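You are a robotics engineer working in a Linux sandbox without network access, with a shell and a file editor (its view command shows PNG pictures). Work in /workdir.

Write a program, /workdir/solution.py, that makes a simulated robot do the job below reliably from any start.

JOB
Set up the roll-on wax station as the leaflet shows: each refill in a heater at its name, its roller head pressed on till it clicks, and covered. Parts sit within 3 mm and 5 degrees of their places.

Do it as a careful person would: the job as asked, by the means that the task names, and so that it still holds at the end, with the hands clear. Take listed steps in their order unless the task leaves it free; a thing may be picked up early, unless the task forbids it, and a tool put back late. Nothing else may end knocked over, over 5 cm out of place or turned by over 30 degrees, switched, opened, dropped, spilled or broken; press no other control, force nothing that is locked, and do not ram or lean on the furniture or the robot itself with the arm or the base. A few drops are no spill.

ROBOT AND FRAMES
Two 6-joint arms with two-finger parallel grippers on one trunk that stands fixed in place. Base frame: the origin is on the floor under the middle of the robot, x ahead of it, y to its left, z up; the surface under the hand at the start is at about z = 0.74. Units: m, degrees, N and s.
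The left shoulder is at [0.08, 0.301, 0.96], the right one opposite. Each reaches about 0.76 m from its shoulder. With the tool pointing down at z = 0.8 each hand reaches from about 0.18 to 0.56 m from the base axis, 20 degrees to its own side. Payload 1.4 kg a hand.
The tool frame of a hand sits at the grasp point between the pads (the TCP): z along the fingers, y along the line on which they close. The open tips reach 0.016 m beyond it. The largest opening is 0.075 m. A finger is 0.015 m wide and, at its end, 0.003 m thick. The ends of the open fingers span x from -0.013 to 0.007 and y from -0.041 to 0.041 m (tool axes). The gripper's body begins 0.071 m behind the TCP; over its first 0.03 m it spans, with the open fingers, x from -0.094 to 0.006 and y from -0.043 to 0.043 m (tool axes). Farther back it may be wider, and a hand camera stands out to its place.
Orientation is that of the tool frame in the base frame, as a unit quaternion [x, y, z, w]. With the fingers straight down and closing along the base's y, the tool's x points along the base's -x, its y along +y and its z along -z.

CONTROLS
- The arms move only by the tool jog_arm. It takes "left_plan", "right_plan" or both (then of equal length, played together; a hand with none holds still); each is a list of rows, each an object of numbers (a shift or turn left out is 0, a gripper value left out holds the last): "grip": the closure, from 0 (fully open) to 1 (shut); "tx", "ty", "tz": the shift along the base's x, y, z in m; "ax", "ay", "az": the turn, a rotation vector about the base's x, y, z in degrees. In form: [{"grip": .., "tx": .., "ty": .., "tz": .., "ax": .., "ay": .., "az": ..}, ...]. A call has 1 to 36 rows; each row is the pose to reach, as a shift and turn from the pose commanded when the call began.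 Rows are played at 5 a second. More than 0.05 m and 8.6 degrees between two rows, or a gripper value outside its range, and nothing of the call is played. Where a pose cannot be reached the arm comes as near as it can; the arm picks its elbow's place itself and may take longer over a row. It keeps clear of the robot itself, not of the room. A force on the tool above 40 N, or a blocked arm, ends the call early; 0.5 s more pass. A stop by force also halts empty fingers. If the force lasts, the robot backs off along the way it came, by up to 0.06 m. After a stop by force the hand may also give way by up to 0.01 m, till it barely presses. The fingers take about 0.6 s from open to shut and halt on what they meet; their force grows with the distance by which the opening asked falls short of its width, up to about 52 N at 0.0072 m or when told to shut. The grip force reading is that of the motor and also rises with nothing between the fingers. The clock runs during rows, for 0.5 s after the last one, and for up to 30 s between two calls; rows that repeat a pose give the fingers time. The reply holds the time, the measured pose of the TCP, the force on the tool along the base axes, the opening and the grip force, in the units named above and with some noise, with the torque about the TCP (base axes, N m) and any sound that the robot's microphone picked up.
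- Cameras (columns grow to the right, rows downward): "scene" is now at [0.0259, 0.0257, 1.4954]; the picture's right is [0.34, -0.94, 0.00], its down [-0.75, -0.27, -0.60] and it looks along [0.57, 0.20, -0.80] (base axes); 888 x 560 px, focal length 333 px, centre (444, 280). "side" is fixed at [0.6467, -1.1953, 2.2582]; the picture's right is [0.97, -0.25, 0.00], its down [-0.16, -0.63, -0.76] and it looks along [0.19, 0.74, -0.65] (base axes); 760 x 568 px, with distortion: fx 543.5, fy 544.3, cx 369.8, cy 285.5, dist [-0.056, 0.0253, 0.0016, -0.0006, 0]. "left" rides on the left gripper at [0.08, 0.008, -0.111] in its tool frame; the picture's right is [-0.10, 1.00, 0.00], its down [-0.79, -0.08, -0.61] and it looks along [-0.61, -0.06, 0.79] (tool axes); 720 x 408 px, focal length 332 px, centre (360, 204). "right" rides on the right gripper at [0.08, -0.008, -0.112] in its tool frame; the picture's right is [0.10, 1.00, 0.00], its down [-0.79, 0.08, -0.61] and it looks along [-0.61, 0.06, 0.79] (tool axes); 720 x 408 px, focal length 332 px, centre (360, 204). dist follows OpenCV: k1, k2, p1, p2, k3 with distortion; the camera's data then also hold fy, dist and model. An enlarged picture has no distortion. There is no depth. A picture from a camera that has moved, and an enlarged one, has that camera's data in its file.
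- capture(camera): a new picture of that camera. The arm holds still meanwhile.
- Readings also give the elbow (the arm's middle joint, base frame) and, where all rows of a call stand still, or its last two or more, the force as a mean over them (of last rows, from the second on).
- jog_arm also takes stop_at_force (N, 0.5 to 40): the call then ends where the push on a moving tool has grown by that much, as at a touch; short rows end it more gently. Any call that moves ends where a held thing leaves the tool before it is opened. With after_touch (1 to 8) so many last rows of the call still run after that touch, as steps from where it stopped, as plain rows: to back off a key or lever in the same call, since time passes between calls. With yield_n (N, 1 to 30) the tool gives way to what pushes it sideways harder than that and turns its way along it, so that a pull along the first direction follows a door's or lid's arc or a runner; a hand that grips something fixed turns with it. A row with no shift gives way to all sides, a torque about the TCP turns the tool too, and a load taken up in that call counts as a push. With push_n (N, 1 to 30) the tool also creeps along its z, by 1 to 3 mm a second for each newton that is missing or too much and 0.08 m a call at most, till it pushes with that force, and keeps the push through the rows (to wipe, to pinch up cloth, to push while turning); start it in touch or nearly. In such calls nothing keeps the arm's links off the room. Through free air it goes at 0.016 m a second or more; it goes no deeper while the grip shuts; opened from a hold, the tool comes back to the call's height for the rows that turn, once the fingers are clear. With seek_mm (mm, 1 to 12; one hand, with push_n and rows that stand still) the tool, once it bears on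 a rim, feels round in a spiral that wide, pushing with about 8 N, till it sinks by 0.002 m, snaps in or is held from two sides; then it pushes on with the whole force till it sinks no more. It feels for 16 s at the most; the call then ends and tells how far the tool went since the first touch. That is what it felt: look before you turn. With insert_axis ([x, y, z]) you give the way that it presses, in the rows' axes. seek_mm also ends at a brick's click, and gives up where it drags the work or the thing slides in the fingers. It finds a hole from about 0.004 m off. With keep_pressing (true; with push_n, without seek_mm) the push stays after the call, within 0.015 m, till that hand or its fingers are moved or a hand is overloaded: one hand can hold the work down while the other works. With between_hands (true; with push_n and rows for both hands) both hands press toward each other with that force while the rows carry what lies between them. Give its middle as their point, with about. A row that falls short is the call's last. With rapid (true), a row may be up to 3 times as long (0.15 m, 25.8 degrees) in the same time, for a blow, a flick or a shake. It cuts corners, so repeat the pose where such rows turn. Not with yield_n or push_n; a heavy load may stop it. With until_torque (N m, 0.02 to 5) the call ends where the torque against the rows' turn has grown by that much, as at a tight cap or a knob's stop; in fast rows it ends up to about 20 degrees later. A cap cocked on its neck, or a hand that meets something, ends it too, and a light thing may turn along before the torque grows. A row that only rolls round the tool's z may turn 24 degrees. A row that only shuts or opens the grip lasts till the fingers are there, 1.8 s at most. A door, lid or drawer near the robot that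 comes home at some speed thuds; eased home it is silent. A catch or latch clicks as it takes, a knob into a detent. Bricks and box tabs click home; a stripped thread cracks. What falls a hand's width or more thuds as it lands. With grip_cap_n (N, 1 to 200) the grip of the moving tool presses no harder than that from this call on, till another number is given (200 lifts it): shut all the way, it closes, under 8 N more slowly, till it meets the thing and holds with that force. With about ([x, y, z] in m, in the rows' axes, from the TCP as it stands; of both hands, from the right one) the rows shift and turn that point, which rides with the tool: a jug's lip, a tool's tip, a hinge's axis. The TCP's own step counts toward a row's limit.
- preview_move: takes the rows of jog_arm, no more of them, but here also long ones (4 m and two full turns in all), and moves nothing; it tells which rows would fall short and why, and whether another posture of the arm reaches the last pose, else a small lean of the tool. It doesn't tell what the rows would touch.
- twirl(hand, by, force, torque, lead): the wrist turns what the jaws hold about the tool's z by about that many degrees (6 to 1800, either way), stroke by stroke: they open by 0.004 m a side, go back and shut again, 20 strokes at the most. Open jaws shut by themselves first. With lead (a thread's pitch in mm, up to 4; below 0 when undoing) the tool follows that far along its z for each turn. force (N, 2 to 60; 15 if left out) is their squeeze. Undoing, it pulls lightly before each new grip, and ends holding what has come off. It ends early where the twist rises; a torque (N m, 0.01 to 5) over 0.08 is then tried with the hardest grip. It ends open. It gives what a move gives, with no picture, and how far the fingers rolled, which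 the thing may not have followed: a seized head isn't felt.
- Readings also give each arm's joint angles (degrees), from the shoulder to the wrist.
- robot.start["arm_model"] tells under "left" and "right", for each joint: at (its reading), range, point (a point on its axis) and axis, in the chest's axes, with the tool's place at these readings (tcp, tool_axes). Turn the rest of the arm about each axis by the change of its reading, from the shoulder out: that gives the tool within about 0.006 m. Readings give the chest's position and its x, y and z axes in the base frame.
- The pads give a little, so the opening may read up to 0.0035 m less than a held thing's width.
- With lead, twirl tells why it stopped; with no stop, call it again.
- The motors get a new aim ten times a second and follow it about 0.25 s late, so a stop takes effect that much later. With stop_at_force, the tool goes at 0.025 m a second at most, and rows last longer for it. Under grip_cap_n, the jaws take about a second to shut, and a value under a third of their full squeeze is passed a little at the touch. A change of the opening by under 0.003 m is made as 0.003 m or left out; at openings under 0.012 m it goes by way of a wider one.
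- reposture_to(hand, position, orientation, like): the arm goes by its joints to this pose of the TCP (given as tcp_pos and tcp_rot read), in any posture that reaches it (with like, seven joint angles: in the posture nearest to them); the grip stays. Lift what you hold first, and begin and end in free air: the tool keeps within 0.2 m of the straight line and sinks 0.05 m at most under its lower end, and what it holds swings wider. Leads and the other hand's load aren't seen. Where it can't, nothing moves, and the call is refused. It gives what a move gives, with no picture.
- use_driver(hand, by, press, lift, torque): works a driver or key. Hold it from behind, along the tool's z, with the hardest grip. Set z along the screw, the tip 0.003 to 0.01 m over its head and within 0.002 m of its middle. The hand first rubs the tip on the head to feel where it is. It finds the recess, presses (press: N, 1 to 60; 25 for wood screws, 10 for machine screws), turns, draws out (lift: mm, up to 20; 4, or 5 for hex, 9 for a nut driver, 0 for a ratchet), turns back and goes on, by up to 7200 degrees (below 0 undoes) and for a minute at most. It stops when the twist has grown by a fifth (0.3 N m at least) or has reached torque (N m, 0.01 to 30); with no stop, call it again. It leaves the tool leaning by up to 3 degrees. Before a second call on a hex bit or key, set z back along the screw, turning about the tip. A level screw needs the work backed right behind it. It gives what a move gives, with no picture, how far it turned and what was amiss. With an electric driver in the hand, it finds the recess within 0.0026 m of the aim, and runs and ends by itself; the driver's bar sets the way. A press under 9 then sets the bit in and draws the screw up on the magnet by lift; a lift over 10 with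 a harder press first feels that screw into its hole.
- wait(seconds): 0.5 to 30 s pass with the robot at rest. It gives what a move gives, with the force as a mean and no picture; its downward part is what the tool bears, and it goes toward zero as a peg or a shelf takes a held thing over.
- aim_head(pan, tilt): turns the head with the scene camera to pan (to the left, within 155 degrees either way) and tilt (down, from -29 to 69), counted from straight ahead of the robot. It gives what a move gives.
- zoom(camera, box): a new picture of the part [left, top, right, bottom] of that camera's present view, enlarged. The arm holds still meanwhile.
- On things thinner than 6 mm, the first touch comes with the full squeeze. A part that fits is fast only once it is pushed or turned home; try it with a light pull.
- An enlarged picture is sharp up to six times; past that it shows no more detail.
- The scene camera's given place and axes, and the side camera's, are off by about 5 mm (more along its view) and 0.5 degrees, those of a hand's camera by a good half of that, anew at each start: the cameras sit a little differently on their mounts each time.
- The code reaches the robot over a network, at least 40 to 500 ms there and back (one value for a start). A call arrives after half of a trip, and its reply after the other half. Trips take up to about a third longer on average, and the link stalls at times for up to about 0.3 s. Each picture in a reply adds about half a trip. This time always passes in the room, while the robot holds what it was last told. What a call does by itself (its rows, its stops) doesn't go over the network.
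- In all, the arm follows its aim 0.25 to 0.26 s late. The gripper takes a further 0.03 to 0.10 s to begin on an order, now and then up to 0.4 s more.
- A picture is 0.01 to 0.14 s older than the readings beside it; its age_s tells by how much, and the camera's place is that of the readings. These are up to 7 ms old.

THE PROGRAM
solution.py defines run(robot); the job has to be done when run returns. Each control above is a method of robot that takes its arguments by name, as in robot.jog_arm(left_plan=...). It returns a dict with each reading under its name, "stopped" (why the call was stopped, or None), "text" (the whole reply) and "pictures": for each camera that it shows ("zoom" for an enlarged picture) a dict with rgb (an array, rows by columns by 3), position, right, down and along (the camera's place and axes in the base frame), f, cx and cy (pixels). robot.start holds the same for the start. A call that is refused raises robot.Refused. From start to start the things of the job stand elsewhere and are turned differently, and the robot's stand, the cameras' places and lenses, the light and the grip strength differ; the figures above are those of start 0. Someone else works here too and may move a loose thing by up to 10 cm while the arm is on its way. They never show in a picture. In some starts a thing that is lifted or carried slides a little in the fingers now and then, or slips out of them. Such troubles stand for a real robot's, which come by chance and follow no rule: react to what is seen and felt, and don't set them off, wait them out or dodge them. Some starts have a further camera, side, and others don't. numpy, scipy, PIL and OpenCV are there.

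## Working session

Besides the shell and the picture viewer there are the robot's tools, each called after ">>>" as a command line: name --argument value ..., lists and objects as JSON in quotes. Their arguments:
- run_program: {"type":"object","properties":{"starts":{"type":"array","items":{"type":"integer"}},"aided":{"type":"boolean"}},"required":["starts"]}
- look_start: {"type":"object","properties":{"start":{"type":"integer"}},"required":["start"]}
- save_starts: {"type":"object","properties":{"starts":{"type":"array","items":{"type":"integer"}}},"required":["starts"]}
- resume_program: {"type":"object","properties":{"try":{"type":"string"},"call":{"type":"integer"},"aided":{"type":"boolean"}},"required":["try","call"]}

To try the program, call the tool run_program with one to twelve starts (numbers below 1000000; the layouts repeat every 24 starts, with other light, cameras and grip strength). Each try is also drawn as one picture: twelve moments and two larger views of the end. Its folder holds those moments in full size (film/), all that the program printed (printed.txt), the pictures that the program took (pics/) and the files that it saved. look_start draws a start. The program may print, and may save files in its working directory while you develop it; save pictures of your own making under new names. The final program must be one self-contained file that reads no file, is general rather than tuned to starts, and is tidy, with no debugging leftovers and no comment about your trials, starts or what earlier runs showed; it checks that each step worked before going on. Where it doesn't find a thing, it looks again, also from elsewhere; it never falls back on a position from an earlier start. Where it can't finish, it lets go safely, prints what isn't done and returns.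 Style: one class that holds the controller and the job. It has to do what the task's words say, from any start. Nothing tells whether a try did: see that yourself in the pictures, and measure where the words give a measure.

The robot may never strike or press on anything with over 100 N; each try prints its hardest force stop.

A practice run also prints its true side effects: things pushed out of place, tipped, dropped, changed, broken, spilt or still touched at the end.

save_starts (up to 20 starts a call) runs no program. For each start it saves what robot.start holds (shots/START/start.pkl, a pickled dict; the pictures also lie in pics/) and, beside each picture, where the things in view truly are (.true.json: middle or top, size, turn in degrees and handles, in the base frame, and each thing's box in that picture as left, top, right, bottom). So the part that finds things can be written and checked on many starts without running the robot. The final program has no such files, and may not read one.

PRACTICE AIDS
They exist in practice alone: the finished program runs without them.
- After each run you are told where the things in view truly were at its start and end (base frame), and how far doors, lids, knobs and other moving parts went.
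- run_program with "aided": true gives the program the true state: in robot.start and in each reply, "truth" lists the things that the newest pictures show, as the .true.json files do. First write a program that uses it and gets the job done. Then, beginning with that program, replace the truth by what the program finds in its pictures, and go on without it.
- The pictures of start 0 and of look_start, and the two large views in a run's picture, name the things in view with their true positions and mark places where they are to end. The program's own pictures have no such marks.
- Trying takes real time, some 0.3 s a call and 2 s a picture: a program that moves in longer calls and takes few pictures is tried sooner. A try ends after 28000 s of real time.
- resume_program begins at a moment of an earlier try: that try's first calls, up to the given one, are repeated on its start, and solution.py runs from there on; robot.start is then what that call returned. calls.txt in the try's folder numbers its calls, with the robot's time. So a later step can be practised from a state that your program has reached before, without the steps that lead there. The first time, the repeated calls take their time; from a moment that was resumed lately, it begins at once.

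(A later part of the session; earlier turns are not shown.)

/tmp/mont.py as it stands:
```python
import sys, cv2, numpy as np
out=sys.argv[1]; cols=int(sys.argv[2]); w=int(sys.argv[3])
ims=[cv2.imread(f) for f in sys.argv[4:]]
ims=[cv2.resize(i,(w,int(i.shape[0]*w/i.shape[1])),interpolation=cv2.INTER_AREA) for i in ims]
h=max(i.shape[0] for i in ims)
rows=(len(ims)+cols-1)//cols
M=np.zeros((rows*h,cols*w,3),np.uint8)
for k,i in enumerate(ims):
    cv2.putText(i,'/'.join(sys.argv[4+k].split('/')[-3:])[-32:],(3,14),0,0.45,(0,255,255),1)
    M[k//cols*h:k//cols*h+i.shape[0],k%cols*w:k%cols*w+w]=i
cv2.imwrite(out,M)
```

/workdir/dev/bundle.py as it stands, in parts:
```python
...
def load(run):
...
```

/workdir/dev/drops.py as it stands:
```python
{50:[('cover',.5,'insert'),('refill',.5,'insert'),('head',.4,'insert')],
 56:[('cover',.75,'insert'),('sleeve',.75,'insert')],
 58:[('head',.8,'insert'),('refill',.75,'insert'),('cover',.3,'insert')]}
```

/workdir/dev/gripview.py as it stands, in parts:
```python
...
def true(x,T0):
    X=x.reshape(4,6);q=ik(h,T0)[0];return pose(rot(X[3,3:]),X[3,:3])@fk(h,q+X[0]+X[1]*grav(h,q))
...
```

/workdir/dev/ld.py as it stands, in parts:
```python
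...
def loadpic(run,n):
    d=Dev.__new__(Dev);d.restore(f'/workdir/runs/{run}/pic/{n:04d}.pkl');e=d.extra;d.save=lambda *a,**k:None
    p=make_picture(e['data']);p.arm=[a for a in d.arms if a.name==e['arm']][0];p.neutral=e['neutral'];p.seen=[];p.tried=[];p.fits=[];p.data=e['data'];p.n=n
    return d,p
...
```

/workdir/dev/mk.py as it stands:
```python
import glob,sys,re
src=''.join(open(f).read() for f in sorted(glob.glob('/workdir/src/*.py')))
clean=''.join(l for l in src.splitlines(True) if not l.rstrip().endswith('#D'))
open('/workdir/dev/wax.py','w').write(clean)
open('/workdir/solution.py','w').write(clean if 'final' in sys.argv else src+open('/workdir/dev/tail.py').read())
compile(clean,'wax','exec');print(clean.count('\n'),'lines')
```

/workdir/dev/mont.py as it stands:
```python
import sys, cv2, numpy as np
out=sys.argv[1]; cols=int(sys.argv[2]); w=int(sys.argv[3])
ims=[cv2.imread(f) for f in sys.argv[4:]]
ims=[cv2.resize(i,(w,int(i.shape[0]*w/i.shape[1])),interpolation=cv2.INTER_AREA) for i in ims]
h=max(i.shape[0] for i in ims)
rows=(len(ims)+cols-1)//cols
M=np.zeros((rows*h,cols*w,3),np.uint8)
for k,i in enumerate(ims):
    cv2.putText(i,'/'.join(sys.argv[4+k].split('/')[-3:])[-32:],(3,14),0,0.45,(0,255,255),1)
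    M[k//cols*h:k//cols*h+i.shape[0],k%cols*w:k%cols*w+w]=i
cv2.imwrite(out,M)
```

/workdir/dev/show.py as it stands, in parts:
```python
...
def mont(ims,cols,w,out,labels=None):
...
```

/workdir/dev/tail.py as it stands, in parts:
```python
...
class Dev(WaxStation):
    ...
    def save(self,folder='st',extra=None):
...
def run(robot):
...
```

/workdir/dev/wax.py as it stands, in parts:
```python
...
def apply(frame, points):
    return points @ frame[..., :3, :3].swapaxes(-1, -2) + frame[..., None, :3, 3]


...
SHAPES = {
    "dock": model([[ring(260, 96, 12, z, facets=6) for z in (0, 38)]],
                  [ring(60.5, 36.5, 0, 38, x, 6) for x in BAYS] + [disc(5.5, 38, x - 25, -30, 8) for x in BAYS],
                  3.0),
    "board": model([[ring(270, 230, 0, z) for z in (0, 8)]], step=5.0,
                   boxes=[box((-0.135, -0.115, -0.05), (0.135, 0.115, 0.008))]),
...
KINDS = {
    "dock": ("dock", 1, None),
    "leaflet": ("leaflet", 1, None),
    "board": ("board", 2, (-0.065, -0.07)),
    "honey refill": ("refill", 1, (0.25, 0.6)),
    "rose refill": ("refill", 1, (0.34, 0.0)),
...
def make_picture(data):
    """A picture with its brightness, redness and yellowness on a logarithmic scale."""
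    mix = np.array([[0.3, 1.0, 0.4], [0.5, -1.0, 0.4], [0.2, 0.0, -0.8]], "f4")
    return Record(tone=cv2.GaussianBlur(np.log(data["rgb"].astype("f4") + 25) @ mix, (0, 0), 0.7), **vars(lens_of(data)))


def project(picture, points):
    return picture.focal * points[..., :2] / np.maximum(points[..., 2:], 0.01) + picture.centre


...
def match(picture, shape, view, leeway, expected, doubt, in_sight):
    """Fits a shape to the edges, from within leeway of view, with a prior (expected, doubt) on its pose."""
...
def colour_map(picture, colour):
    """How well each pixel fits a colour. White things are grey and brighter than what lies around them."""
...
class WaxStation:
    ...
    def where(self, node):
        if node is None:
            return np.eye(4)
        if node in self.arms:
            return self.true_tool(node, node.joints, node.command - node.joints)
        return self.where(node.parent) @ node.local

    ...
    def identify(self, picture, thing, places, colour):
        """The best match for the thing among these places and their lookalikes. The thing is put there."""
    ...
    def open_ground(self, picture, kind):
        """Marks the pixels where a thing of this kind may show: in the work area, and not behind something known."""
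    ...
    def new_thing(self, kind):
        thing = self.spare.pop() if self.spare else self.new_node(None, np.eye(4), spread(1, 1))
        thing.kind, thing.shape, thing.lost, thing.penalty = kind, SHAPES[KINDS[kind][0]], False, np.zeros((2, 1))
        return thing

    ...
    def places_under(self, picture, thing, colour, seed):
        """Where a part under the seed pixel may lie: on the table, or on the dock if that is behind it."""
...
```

```bash
cd /workdir; cat dev/tail.py dev/ld.py dev/tries.py dev/resume.txt dev/patch_old.py
```

```text
# ---- development harness
import pickle, time, traceback, os, sys
np.set_printoptions(precision=1, suppress=True, linewidth=220)
def _kind(n):
    for k in ('dock','sleeve','cover','board','leaflet'):
        if k in n and 'gift' not in n: return k
    for k in ('wide','medium','narrow'):
        if k in n: return k+' head'
    if 'refill' in n: return n.split()[0]+' refill'
DROPS=[]
if os.path.exists('/workdir/dev/drops.py') and 'start' in os.getcwd(): DROPS=eval(open('/workdir/dev/drops.py').read()).get(int(os.getcwd().split('start')[-1].split('_')[0]),[])
class Dev(WaxStation):
    calls=0;clock=0;last=None;log=None
    def note(self,*a,loud=False):
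        line='[%d %.0fs] '%(self.calls,self.clock)+' '.join('%.1f'%x if isinstance(x,float) else str(x) for x in a)
        if loud or not Dev.log: print(line,flush=True)
        if Dev.log: Dev.log.write(line+'\n');Dev.log.flush()
    def call(self,control,**k):
        r=super().call(control,**k);self.calls+=1;self.clock=r.get('clock',0)
        if r['stopped']: self.note('STOP',r['stopped'][:110],loud=True)
        snd=[l for l in r['text'].split('\n') if any(w in l for w in('sound','click','thud','short','heard'))]
        if snd: self.note('TEXT',snd,{k:v for k,v in r.items() if 'heard' in k})
        return r
    def play(self,arm,commands,opening=None,**o):
        who=[f.name for f in traceback.extract_stack(limit=5)]
        if arm.load and 'go_above' in who and len(commands)>8:
            hit=[x for x in DROPS if x[0] in arm.load.kind and x[2] in who]
            if hit:
                DROPS.remove(hit[0]);n=max(1,int(len(commands)*hit[0][1]));self.note('PRACTICE DROP',hit[0],loud=True)
                super().play(arm,commands[:n],opening=arm.opening+.012);super().play(arm,[arm.command]*3,opening=0)
        return super().play(arm,commands,opening,**o)
    def played(self,arm,path,r):
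        n=arm.name
        if Dev.log: pickle.dump(dict(n=self.calls,arm=n,path=path,q=arm.joints,load=arm.load and arm.load.kind,F=r[n+'_ft_force'],T=r[n+'_torque'],mean=r.get(n+'_mean force'),stopped=r['stopped'],who=[f.name for f in traceback.extract_stack(limit=6)][:-2],t=r['clock']),open('plays.pkl','ab'))
    def photograph(self,arm,thing=None):
        self.flush();p=super().photograph(arm,thing);self.calls+=1;p.n=self.calls;p.data=self.robot.picture;p.tried=[];p.fits=[];self.last=p
        if Dev.log: self.save('pic',dict(data=p.data,arm=arm.name,neutral=p.neutral,truth=self.robot.truth_now))
        return p
    def fit(self,picture,thing,slack=0,leeway=None):
        f=super().fit(picture,thing,slack,leeway)
        if f and leeway is None: picture.tried.append((thing,f))
        return f
    def accept(self,picture,thing,fit):
        super().accept(picture,thing,fit);picture.fits.append((thing,fit))
    def flush(self):
        p=self.last;self.last=None
        if p is None or not Dev.log: return
        os.makedirs('ov',exist_ok=True);cv2.imwrite('ov/%04d.jpg'%p.n,self.overlay(p)[...,::-1])
        Dev.log.write('      pic %d %s: '%(p.n,p.arm.name)+'; '.join('%s%s %.2f/%.2f/%.1f'%('+' if any(f is g for _,g in p.fits) else '',t.kind[:4],f.support,f.shown,f.surprise) for t,f in p.tried+[x for x in p.fits if not any(x[1] is y[1] for y in p.tried)] if f.shown>.25)+'\n')
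        pickle.dump(dict(n=p.n,arm=p.arm.name,q=p.state[0],cmd=p.state[1],load=p.state[2],mount=p.arm.mount,truth=p.state[3],fits=[(t.kind,f.view,f.doubt,f.support,f.shown,held) for (t,f),held in zip(p.fits,[t.kind==p.state[2] for t,f in p.fits])]),open('fits.pkl','ab'))
    def overlay(self,p):
        im=p.data['rgb'].copy();ok=[t for t,f in p.fits]
        for t,f in p.fits+list({id(t):(t,f) for t,f in p.tried if not any(t is u for u in ok)}.values()):
            good=any(t is u for u in ok)
            for q,e in zip(f.pixels,f.each): cv2.circle(im,(int(q[0]*16),int(q[1]*16)),9,((0,255,0) if good else (255,255,0)) if e>.5 else (255,0,0),-1,cv2.LINE_AA,4)
            if not good: cv2.putText(im,'%s %.2f %.2f %.1f'%(t.kind[:6],f.support,f.shown,f.surprise),tuple(f.pixels.mean(0).astype(int).tolist()),0,.4,(255,255,0))
        return im
    def truth_of(self,part):
        c=apply(self.where(part),part.shape.middle[None])[0];T=[t for t in self.robot.truth_now if _kind(t['name'])==part.kind]
        if not T: return ''
        t=min(T,key=lambda t:norm(c-t['centre']));return 'T%s y%.0f t%.0f'%(t['centre'],t['yaw'],t['tilt'])
    def foot(self,tag,part,seat,step):
        f=untwist(inv(self.where(seat.parent)@seat.local)@self.where(part)@step.flip);arm=step.arm
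        self.note('  ',tag,f[:3]/MM,np.degrees(f[3:]),'lag',np.degrees(arm.command-arm.joints),self.truth_of(part))
    def survey(self):
        super().survey();self.note('survey: missing',[k for k in KINDS if self.missing(k)],'cpu',time.process_time())
    def save(self,folder='st',extra=None):
        if not Dev.log: return
        if extra: p=self.last;p.state=(p.arm.joints.copy(),p.arm.command.copy(),p.arm.load and p.arm.load.kind,extra['truth'])
        else: self.flush()
        os.makedirs(folder,exist_ok=True);d={k:v for k,v in self.__dict__.items() if k not in('robot','last','run','survey')};d['extra']=extra
        sh={id(v):k for k,v in SHAPES.items()}
        class P(pickle.Pickler):
            def persistent_id(s,o): return sh.get(id(o))
        P(open(folder+'/%04d.pkl'%self.calls,'wb')).dump(d)
    def restore(self,path):
        class U(pickle.Unpickler):
            def persistent_load(s,k): return SHAPES[k]
        self.__dict__.update(U(open(path,'rb')).load())
    def plan(self,parts,seat):
        self.save();s=super().plan(parts,seat)
        self.note('plan',s.part.kind,np.round(self.where(s.part)[:3,3]*100),'up %.1f'%self.where(s.part)[2,2],s.arm.name,'FINAL' if s.final else 'stage %s'%np.round(s.place[:3,3]*100),'cost %.1f w%.0f'%(s.cost,s.width*1000),
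            'tilt pick %.0f put %.0f'%tuple(np.degrees(np.arccos(-np.clip((P@s.grasp)[2,2],-1,1)))*-np.sign((P@s.grasp)[2,0]) for P in(self.where(s.part),s.place@s.flip)));return s
class Tap:
    def __init__(s,r): s.r=r;s.start=r.start;s.Refused=r.Refused;s.truth_now=[]
    def __getattr__(s,k):
        f=getattr(s.r,k)
        def g(**a):
            r=f(**a);s.truth_now=r.get('truth') or s.truth_now
            if r.get('pictures'): s.picture=list(r['pictures'].values())[-1]
            return r
        return g
def run(robot):
    tap=Tap(robot);Dev.log=open('log.txt','w')
    if robot.start.get('clock',1)>0:
        how=open('/workdir/dev/resume.txt').read().split();d=Dev.__new__(Dev);d.robot=tap;d.restore(how[0]);d.survey=lambda:None;exec(open('/workdir/dev/patch_old.py').read(),globals());patch(d)
        if len(how)>1: d.run=lambda:exec(open(how[1]).read(),dict(globals(),d=d))
    else: d=Dev(tap)
    try: d.run()
    except Exception: d.note(traceback.format_exc(limit=-3)[-400:],loud=True)
    d.flush();d.note('end',[len(s) for s in d.stacks],'cpu',time.process_time(),loud=True)
import sys,pickle,time,glob,json;sys.path.insert(0,'/workdir/dev')
exec(open('/workdir/solution.py').read())
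from show import mont
def load(run,n=None):
    d=Dev.__new__(Dev);f=sorted(glob.glob(f'/workdir/runs/{run}/st/*.pkl'))[-1] if n is None else f'/workdir/runs/{run}/st/{n:04d}.pkl'
    d.restore(f);d.save=lambda:None;return d

def loadpic(run,n):
    d=Dev.__new__(Dev);d.restore(f'/workdir/runs/{run}/pic/{n:04d}.pkl');e=d.extra;d.save=lambda *a,**k:None
    p=make_picture(e['data']);p.arm=[a for a in d.arms if a.name==e['arm']][0];p.neutral=e['neutral'];p.seen=[];p.tried=[];p.fits=[];p.data=e['data'];p.n=n
    return d,p
def plays(run):
    f=open(f'/workdir/runs/{run}/plays.pkl','rb');o=[]
    while True:
        try:o.append(pickle.load(f))
        except EOFError:return o
kind_of=_kind
def fitlog(run):
    F=[];f=open(f'/workdir/runs/{run}/fits.pkl','rb')
    while True:
        try:F.append(pickle.load(f))
        except EOFError:return F
import sys,re
for run in sys.argv[1:]:
    out=[];cur=None
    for l in open(f'/workdir/runs/{run}/log.txt'):
        m=re.match(r'\[(\d+) \d+s\] plan (.*?) \[.*(left|right) (FINAL|stage).*cost ([\d.]+) w(\d+) tilt pick (\S+) put (\S+)',l)
        if m:
            k=m[2].split();k=(k[0][:3]+k[1][0].upper()) if len(k)>1 else k[0][:3]
            out.append('%s:%s'%(m[1],k)+('>' if m[4]=='stage' else '(%s%s,%s c%s)'%(m[3][0],m[6],m[8],m[5])))
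        m=re.search(r'straight \[(.*?)\].*?(T\[.*, (.*?)\]|$)',l)
        if m: out[-1]+=' %.0f'%float(m[1].split()[2])+('/%s'%m[3][2:] if m[3] else '')
        if 'pressing' in l: out[-1]+=' P'
        if 'snap' in l: out[-1]+='*'
        if 'SETBACK' in l and out: out[-1]+=' !'+l.split('SETBACK')[1].strip()[-14:].replace(' ','_')
    print(run,' | '.join(out));print()
/workdir/runs/024_start5/st/0512.pkl /workdir/dev/x6.py
def patch(d):
    if not hasattr(d,'clicked'): d.clicked=False
    for s in d.seats.values():
        if not hasattr(s,'pressed'): s.pressed=0
        if np.ndim(s.penalty) and s.penalty.shape[-1] not in (1,len(grasps(s.kind).tools)): s.penalty=0
    for t in d.things:
        if np.ndim(t.penalty) and t.kind not in FITTINGS and t.penalty.shape[-1] not in (1,len(grasps(t.kind).tools)): t.penalty=np.zeros((2,1))
    for a in d.arms:
        side=a.side
        a.rest=inverse(shift(0.24, 0.14 * side, 0.08) @ turn(2, radians(-27 * side)) @ turn(1, radians(-45)) @ DOWN)[0]
    return d
_patch0=patch
def patch(d):
    _patch0(d)
    if not hasattr(d,'cover_axis'): d.cover_axis=UP
    for a in d.arms:
        if not hasattr(a,'adrift'): a.adrift=False;a.angles=None
    return d
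_patch1=patch
def patch(d):
    _patch1(d)
    d.seats={}
    for bay,st in enumerate(d.stacks):
        for t in st:
            if not hasattr(t,'home'): t.home=shift(*((BAYS[bay]*MM,6*MM) if t.kind=='sleeve' else (0,0)),look_up(FITS,t.parent.kind).seat*MM)@turn(2,np.pi*(t.local[0,0]<0))
    return d

_patch2=patch
def patch(d):
    _patch2(d)
    for a in d.arms:
        if not hasattr(a,'misses'): a.misses=0
    return d
```

```bash
cd /workdir; python3 dev/mk.py final; grep -n "note\|#D\|truth" solution.py | head
```

```text
1839 lines
```

>>> run_program --starts '[28,30,32,35]'

```text
start 28: the program ran to its end; ended at 930 s after 552 calls; force stops 0; side effects: none; picture: runs/031_start28/film.png
truly, at the start (base frame, m): wax heater dock middle [0.499, -0.119, 0.759], turned -178.0 degrees; heater sleeve middle [0.625, 0.107, 0.757], turned -82.0 degrees; honey wax refill middle [0.537, -0.275, 0.807], turned -90.0 degrees; roller cover middle [0.377, 0.262, 0.76], turned -77.0 degrees; heater sleeve middle [0.546, 0.199, 0.798], turned -153.0 degrees; rose wax refill middle [0.537, -0.36, 0.807], turned -90.0 degrees; roller cover middle [0.449, 0.169, 0.76], turned 70.0 degrees; heater sleeve middle [0.47, 0.283, 0.798], turned 1.0 degrees; aloe wax refill middle [0.484, -0.411, 0.807], turned 157.0 degrees; roller cover middle [0.358, 0.131, 0.76], turned -44.0 degrees; wide roller head middle [0.377, -0.472, 0.759], turned 21.0 degrees; medium roller head middle [0.457, -0.287, 0.759], turned -11.0 degrees; narrow roller head middle [0.33, -0.283, 0.751], turned -122.0 degrees; left wax station board middle [0.447, 0.195, 0.744], turned -94.0 degrees; right wax station board middle [0.482, -0.36, 0.748], turned -90.0 degrees
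truly, at the end (base frame, m): wax heater dock middle [0.499, -0.119, 0.759], turned -178.0 degrees; heater sleeve middle [0.414, -0.127, 0.804], turned -178.0 degrees; honey wax refill middle [0.583, -0.122, 0.825], turned -179.0 degrees; roller cover middle [0.414, -0.126, 0.902], turned -178.0 degrees; heater sleeve middle [0.584, -0.122, 0.804], turned -178.0 degrees; rose wax refill middle [0.499, -0.125, 0.825], turned 1.0 degrees; roller cover middle [0.5, -0.125, 0.903], turned 1.0 degrees; heater sleeve middle [0.499, -0.125, 0.804], turned 1.0 degrees; aloe wax refill middle [0.415, -0.127, 0.825], turned -178.0 degrees; roller cover middle [0.583, -0.122, 0.902], turned -179.0 degrees; wide roller head middle [0.583, -0.122, 0.893], turned 2.0 degrees; medium roller head middle [0.499, -0.125, 0.894], turned 1.0 degrees; narrow roller head middle [0.415, -0.127, 0.893], turned -178.0 degrees; right wax station board middle [0.482, -0.36, 0.748], turned -90.0 degrees; left wax station board middle [0.447, 0.195, 0.744], turned -94.0 degrees

start 30: the program ran to its end; ended at 1035 s after 532 calls; force stops 0; side effects: none; picture: runs/031_start30/film.png
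truly, at the start (base frame, m): wax heater dock middle [0.469, -0.094, 0.759], turned -163.0 degrees; heater sleeve middle [0.634, 0.122, 0.757], turned -100.0 degrees; honey wax refill middle [0.534, -0.289, 0.807], turned -92.0 degrees; roller cover middle [0.397, 0.279, 0.76], turned -134.0 degrees; heater sleeve middle [0.511, 0.242, 0.798], turned 0.0 degrees; rose wax refill middle [0.531, -0.373, 0.807], turned -92.0 degrees; roller cover middle [0.428, 0.196, 0.76], turned 116.0 degrees; heater sleeve middle [0.522, 0.152, 0.798], turned 69.0 degrees; aloe wax refill middle [0.529, -0.458, 0.807], turned -92.0 degrees; roller cover middle [0.361, 0.169, 0.76], turned -158.0 degrees; wide roller head middle [0.367, -0.453, 0.759], turned 76.0 degrees; medium roller head middle [0.47, -0.287, 0.759], turned -68.0 degrees; narrow roller head middle [0.462, -0.433, 0.759], turned -79.0 degrees; right wax station board middle [0.476, -0.372, 0.748], turned -92.0 degrees; left wax station board middle [0.488, 0.271, 0.744], turned -98.0 degrees
truly, at the end (base frame, m): wax heater dock middle [0.467, -0.093, 0.759], turned -163.0 degrees; heater sleeve middle [0.388, -0.124, 0.804], turned -163.0 degrees; honey wax refill middle [0.551, -0.074, 0.825], turned -163.0 degrees; roller cover middle [0.389, -0.123, 0.902], turned -162.0 degrees; heater sleeve middle [0.55, -0.073, 0.804], turned 17.0 degrees; rose wax refill middle [0.47, -0.098, 0.825], turned 17.0 degrees; roller cover middle [0.47, -0.097, 0.902], turned 18.0 degrees; heater sleeve middle [0.469, -0.098, 0.804], turned 17.0 degrees; aloe wax refill middle [0.389, -0.123, 0.825], turned 18.0 degrees; roller cover middle [0.551, -0.073, 0.903], turned -163.0 degrees; wide roller head middle [0.551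, -0.074, 0.894], turned -163.0 degrees; medium roller head middle [0.47, -0.098, 0.893], turned 17.0 degrees; narrow roller head middle [0.389, -0.124, 0.893], turned -162.0 degrees; right wax station board middle [0.476, -0.372, 0.748], turned -92.0 degrees; left wax station board middle [0.488, 0.271, 0.744], turned -98.0 degrees
truly, parts that move: nail bar stool seat turns from 0 (shut) to 360 (open) degrees: 0 at the start, 0 to 0 on the way, 0 at the end

start 32: the program ran to its end; ended at 991 s after 500 calls; force stops 0; side effects: none; picture: runs/031_start32/film.png
truly, at the start (base frame, m): wax heater dock middle [0.504, 0.03, 0.759], turned 95.0 degrees; heater sleeve middle [0.588, 0.424, 0.798], turned -62.0 degrees; honey wax refill middle [0.546, -0.174, 0.807], turned -91.0 degrees; roller cover middle [0.459, 0.409, 0.76], turned -117.0 degrees; heater sleeve middle [0.344, 0.351, 0.795], turned 42.0 degrees; rose wax refill middle [0.544, -0.259, 0.807], turned -91.0 degrees; roller cover middle [0.478, 0.341, 0.76], turned 80.0 degrees; heater sleeve middle [0.473, 0.25, 0.798], turned -143.0 degrees; aloe wax refill middle [0.493, -0.365, 0.807], turned 97.0 degrees; roller cover middle [0.388, 0.201, 0.76], turned 9.0 degrees; wide roller head middle [0.418, -0.282, 0.759], turned 151.0 degrees; medium roller head middle [0.46, -0.18, 0.759], turned 100.0 degrees; narrow roller head middle [0.337, -0.219, 0.751], turned -179.0 degrees; right wax station board middle [0.489, -0.259, 0.748], turned -91.0 degrees; left wax station board middle [0.483, 0.325, 0.744], turned -87.0 degrees
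truly, at the end (base frame, m): wax heater dock middle [0.504, 0.03, 0.759], turned 95.0 degrees; heater sleeve middle [0.49, 0.114, 0.804], turned -85.0 degrees; honey wax refill middle [0.505, -0.054, 0.825], turned -85.0 degrees; roller cover middle [0.498, 0.029, 0.902], turned -85.0 degrees; heater sleeve middle [0.498, 0.029, 0.804], turned -85.0 degrees; rose wax refill middle [0.498, 0.029, 0.825], turned -85.0 degrees; roller cover middle [0.489, 0.113, 0.902], turned -85.0 degrees; heater sleeve middle [0.505, -0.055, 0.804], turned 95.0 degrees; aloe wax refill middle [0.489, 0.113, 0.825], turned 95.0 degrees; roller cover middle [0.504, -0.055, 0.903], turned -84.0 degrees; wide roller head middle [0.505, -0.054, 0.894], turned 95.0 degrees; medium roller head middle [0.498, 0.029, 0.893], turned 95.0 degrees; narrow roller head middle [0.489, 0.113, 0.893], turned 94.0 degrees; left wax station board middle [0.483, 0.325, 0.744], turned -87.0 degrees; right wax station board middle [0.489, -0.259, 0.748], turned -91.0 degrees

start 35: the program ran to its end; ended at 891 s after 495 calls; force stops 0; side effects: none; picture: runs/031_start35/film.png
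truly, at the start (base frame, m): wax heater dock middle [0.448, 0.007, 0.759], turned -155.0 degrees; heater sleeve middle [0.622, 0.239, 0.795], turned 51.0 degrees; honey wax refill middle [0.552, -0.221, 0.807], turned -91.0 degrees; roller cover middle [0.367, 0.416, 0.757], turned 157.0 degrees; heater sleeve middle [0.485, 0.281, 0.798], turned 90.0 degrees; rose wax refill middle [0.507, -0.307, 0.807], turned -59.0 degrees; roller cover middle [0.437, 0.275, 0.76], turned -87.0 degrees; heater sleeve middle [0.375, 0.241, 0.798], turned 37.0 degrees; aloe wax refill middle [0.474, -0.389, 0.807], turned 128.0 degrees; roller cover middle [0.436, 0.166, 0.76], turned -151.0 degrees; wide roller head middle [0.359, -0.357, 0.751], turned 89.0 degrees; medium roller head middle [0.337, -0.278, 0.751], turned -46.0 degrees; narrow roller head middle [0.431, -0.308, 0.759], turned -1.0 degrees; left wax station board middle [0.487, 0.277, 0.744], turned -87.0 degrees; right wax station board middle [0.496, -0.306, 0.748], turned -91.0 degrees
truly, at the end (base frame, m): wax heater dock middle [0.448, 0.007, 0.759], turned -155.0 degrees; heater sleeve middle [0.373, -0.033, 0.804], turned 25.0 degrees; honey wax refill middle [0.526, 0.038, 0.825], turned -155.0 degrees; roller cover middle [0.374, -0.032, 0.902], turned 25.0 degrees; heater sleeve middle [0.451, 0.001, 0.804], turned -156.0 degrees; rose wax refill middle [0.452, 0.001, 0.825], turned 24.0 degrees; roller cover middle [0.526, 0.038, 0.902], turned -157.0 degrees; heater sleeve middle [0.527, 0.038, 0.804], turned 25.0 degrees; aloe wax refill middle [0.374, -0.033, 0.825], turned -155.0 degrees; roller cover middle [0.452, 0.001, 0.902], turned 24.0 degrees; wide roller head middle [0.526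, 0.038, 0.893], turned 25.0 degrees; medium roller head middle [0.452, 0.001, 0.893], turned -156.0 degrees; narrow roller head middle [0.374, -0.032, 0.893], turned -155.0 degrees; right wax station board middle [0.496, -0.306, 0.748], turned -91.0 degrees; left wax station board middle [0.487, 0.277, 0.744], turned -87.0 degrees
truly, parts that move: nail bar stool seat turns from 0 (shut) to 360 (open) degrees: 0 at the start, 0 to 0 on the way, 0 at the end
```

View /workdir/runs/031_start32/film.png

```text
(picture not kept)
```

```bash
cd /workdir; cp solution.py dev/bak/final_031.py; cat runs/031_start*/printed.txt; for r in runs/031_start*; do grep -ci "snap\|click" $r/calls.txt; done
```

```text
0
0
0
0
```

```bash
cd /workdir; python3 dev/mk.py; cd runs/030_start50; grep -n "PRACTICE\|SETBACK" log.txt | cut -c1-140; grep -v "      pic" log.txt | awk -F'[][ ]' '/^\[/{n=$2} n>=520 && n<=700' | grep "cover\|plan\|DROP" | cut -c1-200
```

```text
1839 lines
99:[120 258s] SETBACK the sleeve has slipped from the fingers
141:[187 387s] PRACTICE DROP ('refill', 0.5, 'insert')
143:[189 394s] SETBACK the aloe refill has slipped from the fingers
170:[237 484s] SETBACK the aloe refill has slipped from the fingers
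200:[289 591s] SETBACK the aloe refill has slipped from the fingers
280:[416 818s] PRACTICE DROP ('head', 0.4, 'insert')
283:[418 826s] SETBACK the narrow head has slipped from the fingers
327:[484 960s] SETBACK the medium head is not where it was
414:[599 1173s] PRACTICE DROP ('cover', 0.5, 'insert')
417:[601 1183s] SETBACK the cover has slipped from the fingers
501:[723 1412s] SETBACK the cover does not go in
531:[760 1472s] SETBACK the cover does not go in
571:[815 1575s] SETBACK the cover does not go in
601:[850 1632s] SETBACK the cover does not go in
641:[911 1740s] SETBACK the cover does not go in
671:[950 1808s] SETBACK the cover does not go in
711:[1009 1914s] SETBACK the cover does not go in
741:[1046 1973s] SETBACK the cover does not go in
[527 1032s] plan wide head [ 37. -34.  76.] up -0.3 right stage [ 46. -26.  75.] cost 2.3 w49 tilt pick -33 put 47
[551 1086s] plan wide head [ 46. -27.  75.] up 1.0 right FINAL cost 0.4 w25 tilt pick 5 put 5
[587 1152s] plan cover [52. 45. 75.] up 1.0 left FINAL cost 0.7 w49 tilt pick 22 put 20
[599 1173s] PRACTICE DROP ('cover', 0.5, 'insert')
[601 1183s] TROUBLE the cover has slipped from the fingers
[601 1183s] SETBACK the cover has slipped from the fingers
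[606 1190s] adopt? cover [59. 27. 76.] 0.94 1.00 c0.70 up1.0
[606 1190s] plan cover [40. 34. 75.] up 1.0 left FINAL cost 0.8 w25 tilt pick -21 put -20
[634 1242s] plan cover [45. 26. 75.] up 1.0 left FINAL cost 0.6 w49 tilt pick 5 put 15
[660 1294s] plan cover [59. 27. 75.] up 1.0 left stage [43. 24. 75.] cost 2.1 w25 tilt pick 19 put 20
[678 1330s] adopt? cover [43. 24. 76.] 0.94 1.00 c0.73 up1.0
[678 1330s] plan cover [43. 24. 75.] up 1.0 left FINAL cost 0.5 w49 tilt pick 10 put 10
```

```bash
cd /workdir; export OMP_NUM_THREADS=1; ls runs/030_start50/pic | awk -F. '$1>=601 && $1<=700' | tr '\n' ' '; cat > /tmp/a.py <<'E'
exec(open('/workdir/dev/ld.py').read())
from PIL import Image
fs=[]
for n in (589,606,662,678,680,690):
    try: d,p=loadpic('030_start50',n)
    except Exception as e: print(n,'no');continue
    print(n,[(t['centre'],t['yaw'],t['tilt']) for t in d.extra['truth'] if 'cover' in t['name']])
    Image.fromarray(p.data['rgb']).save(f'/tmp/c{n}.png');fs.append(f'/tmp/c{n}.png')
import subprocess;subprocess.run(['python3','dev/mont.py','/tmp/m.png','2','720']+fs)
E
python3 /tmp/a.py
```

```text
0605.pkl 0606.pkl 0608.pkl 0610.pkl 0614.pkl 0619.pkl 0621.pkl 0622.pkl 0624.pkl 0625.pkl 0630.pkl 0631.pkl 0634.pkl 0636.pkl 0638.pkl 0640.pkl 0643.pkl 0645.pkl 0646.pkl 0648.pkl 0649.pkl 0656.pkl 0657.pkl 0660.pkl 0662.pkl 0664.pkl 0666.pkl 0669.pkl 0671.pkl 0677.pkl 0678.pkl 0680.pkl 0682.pkl 0685.pkl 0690.pkl 0692.pkl 0693.pkl 0695.pkl 0696.pkl 0699.pkl 0700.pkl 589 no
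606 [([0.579, 0.251, 0.76], 4.0, 180), ([0.393, 0.322, 0.76], 127.0, 0), ([0.451, 0.237, 0.76], -84.0, 0)]
662 [([0.579, 0.251, 0.76], 4.0, 180), ([0.516, 0.102, 0.902], 42.0, 0), ([0.453, 0.047, 0.902], -138.0, 1)]
678 [([0.42, 0.219, 0.76], -2.0, 180), ([0.516, 0.102, 0.902], 42.0, 0), ([0.453, 0.047, 0.902], -138.0, 1)]
680 [([0.42, 0.219, 0.76], -2.0, 180), ([0.516, 0.102, 0.902], 42.0, 0), ([0.453, 0.047, 0.902], -138.0, 1)]
690 [([0.423, 0.219, 0.811], -2.0, 180), ([0.516, 0.102, 0.902], 42.0, 0), ([0.453, 0.047, 0.902], -138.0, 1)]
```

View /tmp/m.png

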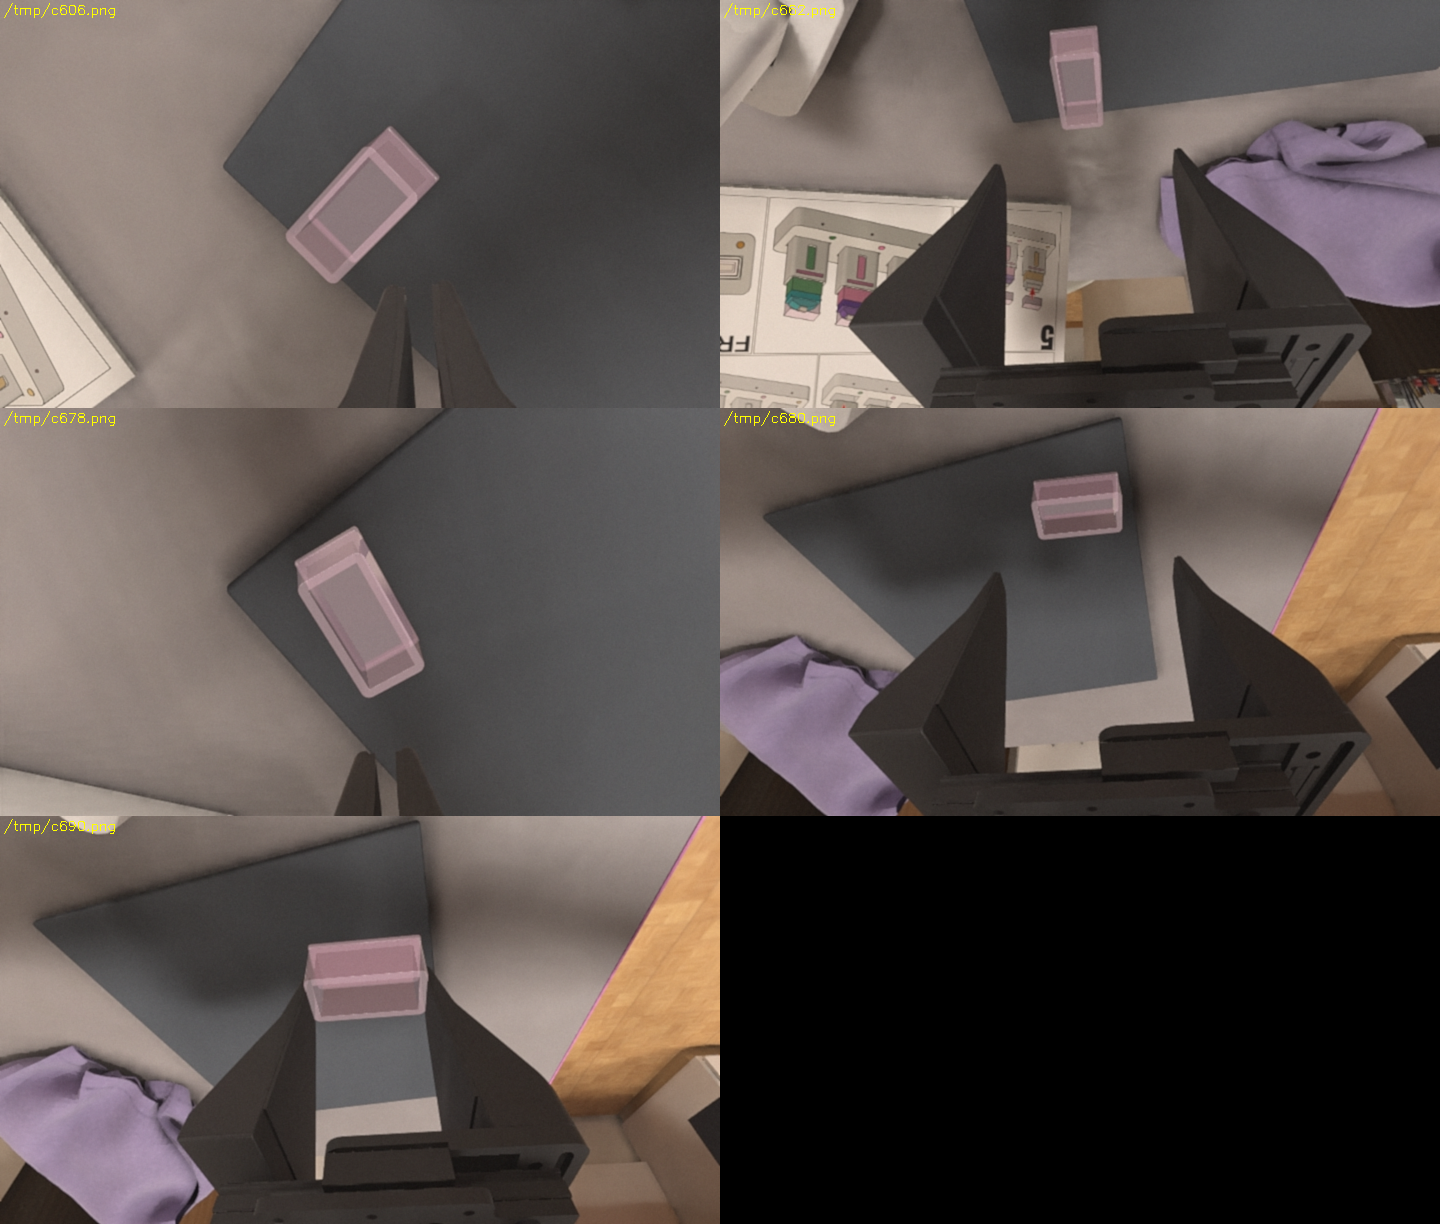

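```bash
cd /workdir; export OMP_NUM_THREADS=1; ls -d runs/*/pic | tr '\n' ' '; python3 - <<'E'
import json,glob,collections
c=collections.Counter()
for f in sorted(glob.glob('/workdir/shots/*/pics/*scene.true.json'))+sorted(glob.glob('/workdir/shots/*/*scene.true.json')):
    j=json.load(open(f))
    T=j if isinstance(j,list) else j.get('things',j)
    print(f.split('/')[3],[(t['name'].split()[-1][:3],t.get('tilt')) for t in T if t.get('tilt',0)>4 and 'leaflet' not in t['name']])
E
```

```text
runs/028_start1/pic runs/028_start10/pic runs/028_start11/pic runs/028_start6/pic runs/028_start8/pic runs/028_start9/pic runs/029_start1/pic runs/029_start24/pic runs/029_start26/pic runs/029_start27/pic runs/029_start29/pic runs/029_start31/pic runs/030_start50/pic runs/030_start51/pic runs/030_start53/pic runs/030_start56/pic runs/030_start57/pic runs/030_start58/pic 0 [('hea', 108), ('hea', 108), ('hea', 108)]
1 [('cov', 12), ('sle', 76), ('hea', 108), ('hea', 108), ('hea', 121)]
10 [('cov', 12), ('cov', 12), ('hea', 117), ('hea', 108)]
11 [('sle', 11), ('cov', 14), ('hea', 108), ('hea', 108), ('hea', 108)]
2 [('sle', 90), ('hea', 108), ('hea', 108), ('hea', 108)]
24 [('hea', 108), ('hea', 108), ('hea', 108)]
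25 [('cov', 12), ('sle', 76), ('hea', 108), ('hea', 108), ('hea', 121)]
26 [('sle', 90), ('hea', 108), ('hea', 108), ('hea', 108)]
27 [('sle', 90), ('hea', 143), ('hea', 108)]
28 [('sle', 90), ('hea', 108), ('hea', 108), ('hea', 108)]
29 [('cov', 12), ('hea', 108), ('hea', 108)]
3 [('sle', 90), ('hea', 143), ('hea', 108)]
30 [('sle', 90), ('hea', 108), ('hea', 108), ('hea', 108)]
31 [('cov', 15), ('cov', 12), ('hea', 108), ('hea', 108)]
32 [('sle', 10), ('hea', 108), ('hea', 108), ('hea', 108)]
33 [('cov', 16), ('hea', 108), ('hea', 108), ('hea', 108)]
34 [('cov', 12), ('cov', 12), ('hea', 117), ('hea', 108)]
35 [('sle', 11), ('cov', 14), ('hea', 108), ('hea', 108), ('hea', 108)]
4 [('sle', 90), ('hea', 108), ('hea', 108), ('hea', 108)]
5 [('cov', 12), ('hea', 108), ('hea', 108)]
6 [('sle', 90), ('hea', 108), ('hea', 108), ('hea', 108)]
7 [('cov', 15), ('cov', 12), ('hea', 108), ('hea', 108)]
8 [('sle', 10), ('hea', 108), ('hea', 108), ('hea', 108)]
9 [('cov', 16), ('hea', 108), ('hea', 108), ('hea', 108)]
```

```bash
cd /workdir; export OMP_NUM_THREADS=1; cat > dev/roll.py <<'E'
exec(open('/workdir/dev/ld.py').read())
import re
from PIL import Image
out=[];tiles=[]
for r in sorted(glob.glob('/workdir/runs/*/pic')):
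    run=r.split('/')[3]
    for l in open(f'/workdir/runs/{run}/log.txt'):
        m=re.match(r'\[(\d+) \d+s\] adopt\? cover \[(.*?)\] (\S+)',l)
        if not m or float(m[3])<.75: continue
        n=int(m[1])
        try: d,p=loadpic(run,n)
        except Exception: continue
        mid=np.array([float(x) for x in m[2].split()])/100
        T=[t for t in d.extra['truth'] if 'cover' in t['name']]
        if not T: continue
        t=min(T,key=lambda t:norm(mid-t['centre']))
        th=d.new_thing('cover');d.open_ground(p,'cover');col=colour_map(p,KINDS['cover'][2])
        cam=d.where(p.arm.camera);seed=project(p,apply(inv(cam),mid[None]))[0]
        f=d.identify(p,th,d.places_under(p,th,col,seed),col*p.open)
        if not f: continue
        out.append(dict(run=run,n=n,tilt=t['tilt'],view=f.view,cam=cam,data=p.data,neutral=p.neutral))
pickle.dump(out,open('/workdir/dev/roll.pkl','wb'));print(len(out),[(o['run'][-2:],o['n'],o['tilt']) for o in out if o['tilt']>20])
E
time python3 dev/roll.py; cat > /tmp/b.py <<'E'
exec(open('/workdir/dev/ld.py').read())
O=pickle.load(open('/workdir/dev/roll.pkl','rb'));S=SHAPES['cover'];tiles=[]
for o in [o for o in O if o['tilt']>20]+[o for o in O if o['tilt']<=20][::3]:
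    p=make_picture(o['data']);c=apply(o['view'],S.middle[None]);u=project(p,c)[0];s=p.focal/c[0,2]*.036
    M=np.array([[100/s,0,100-u[0]*100/s],[0,100/s,100-u[1]*100/s]]);t=cv2.warpAffine(o['data']['rgb'],M,(200,200));cv2.putText(t,str(o['tilt']),(3,14),0,.5,(255,255,0));tiles.append(t)
tiles=(tiles+[tiles[0]*0]*7)[:28];cv2.imwrite('/tmp/m.png',np.vstack([np.hstack(tiles[i:i+7]) for i in range(0,28,7)])[...,::-1])
E
python3 /tmp/b.py
```

```text
96 [('50', 606, 180), ('50', 678, 180), ('50', 771, 180), ('50', 860, 166), ('50', 961, 180), ('50', 1056, 167)]
real	0m26.684s
user	0m26.115s
sys	0m0.608s
```

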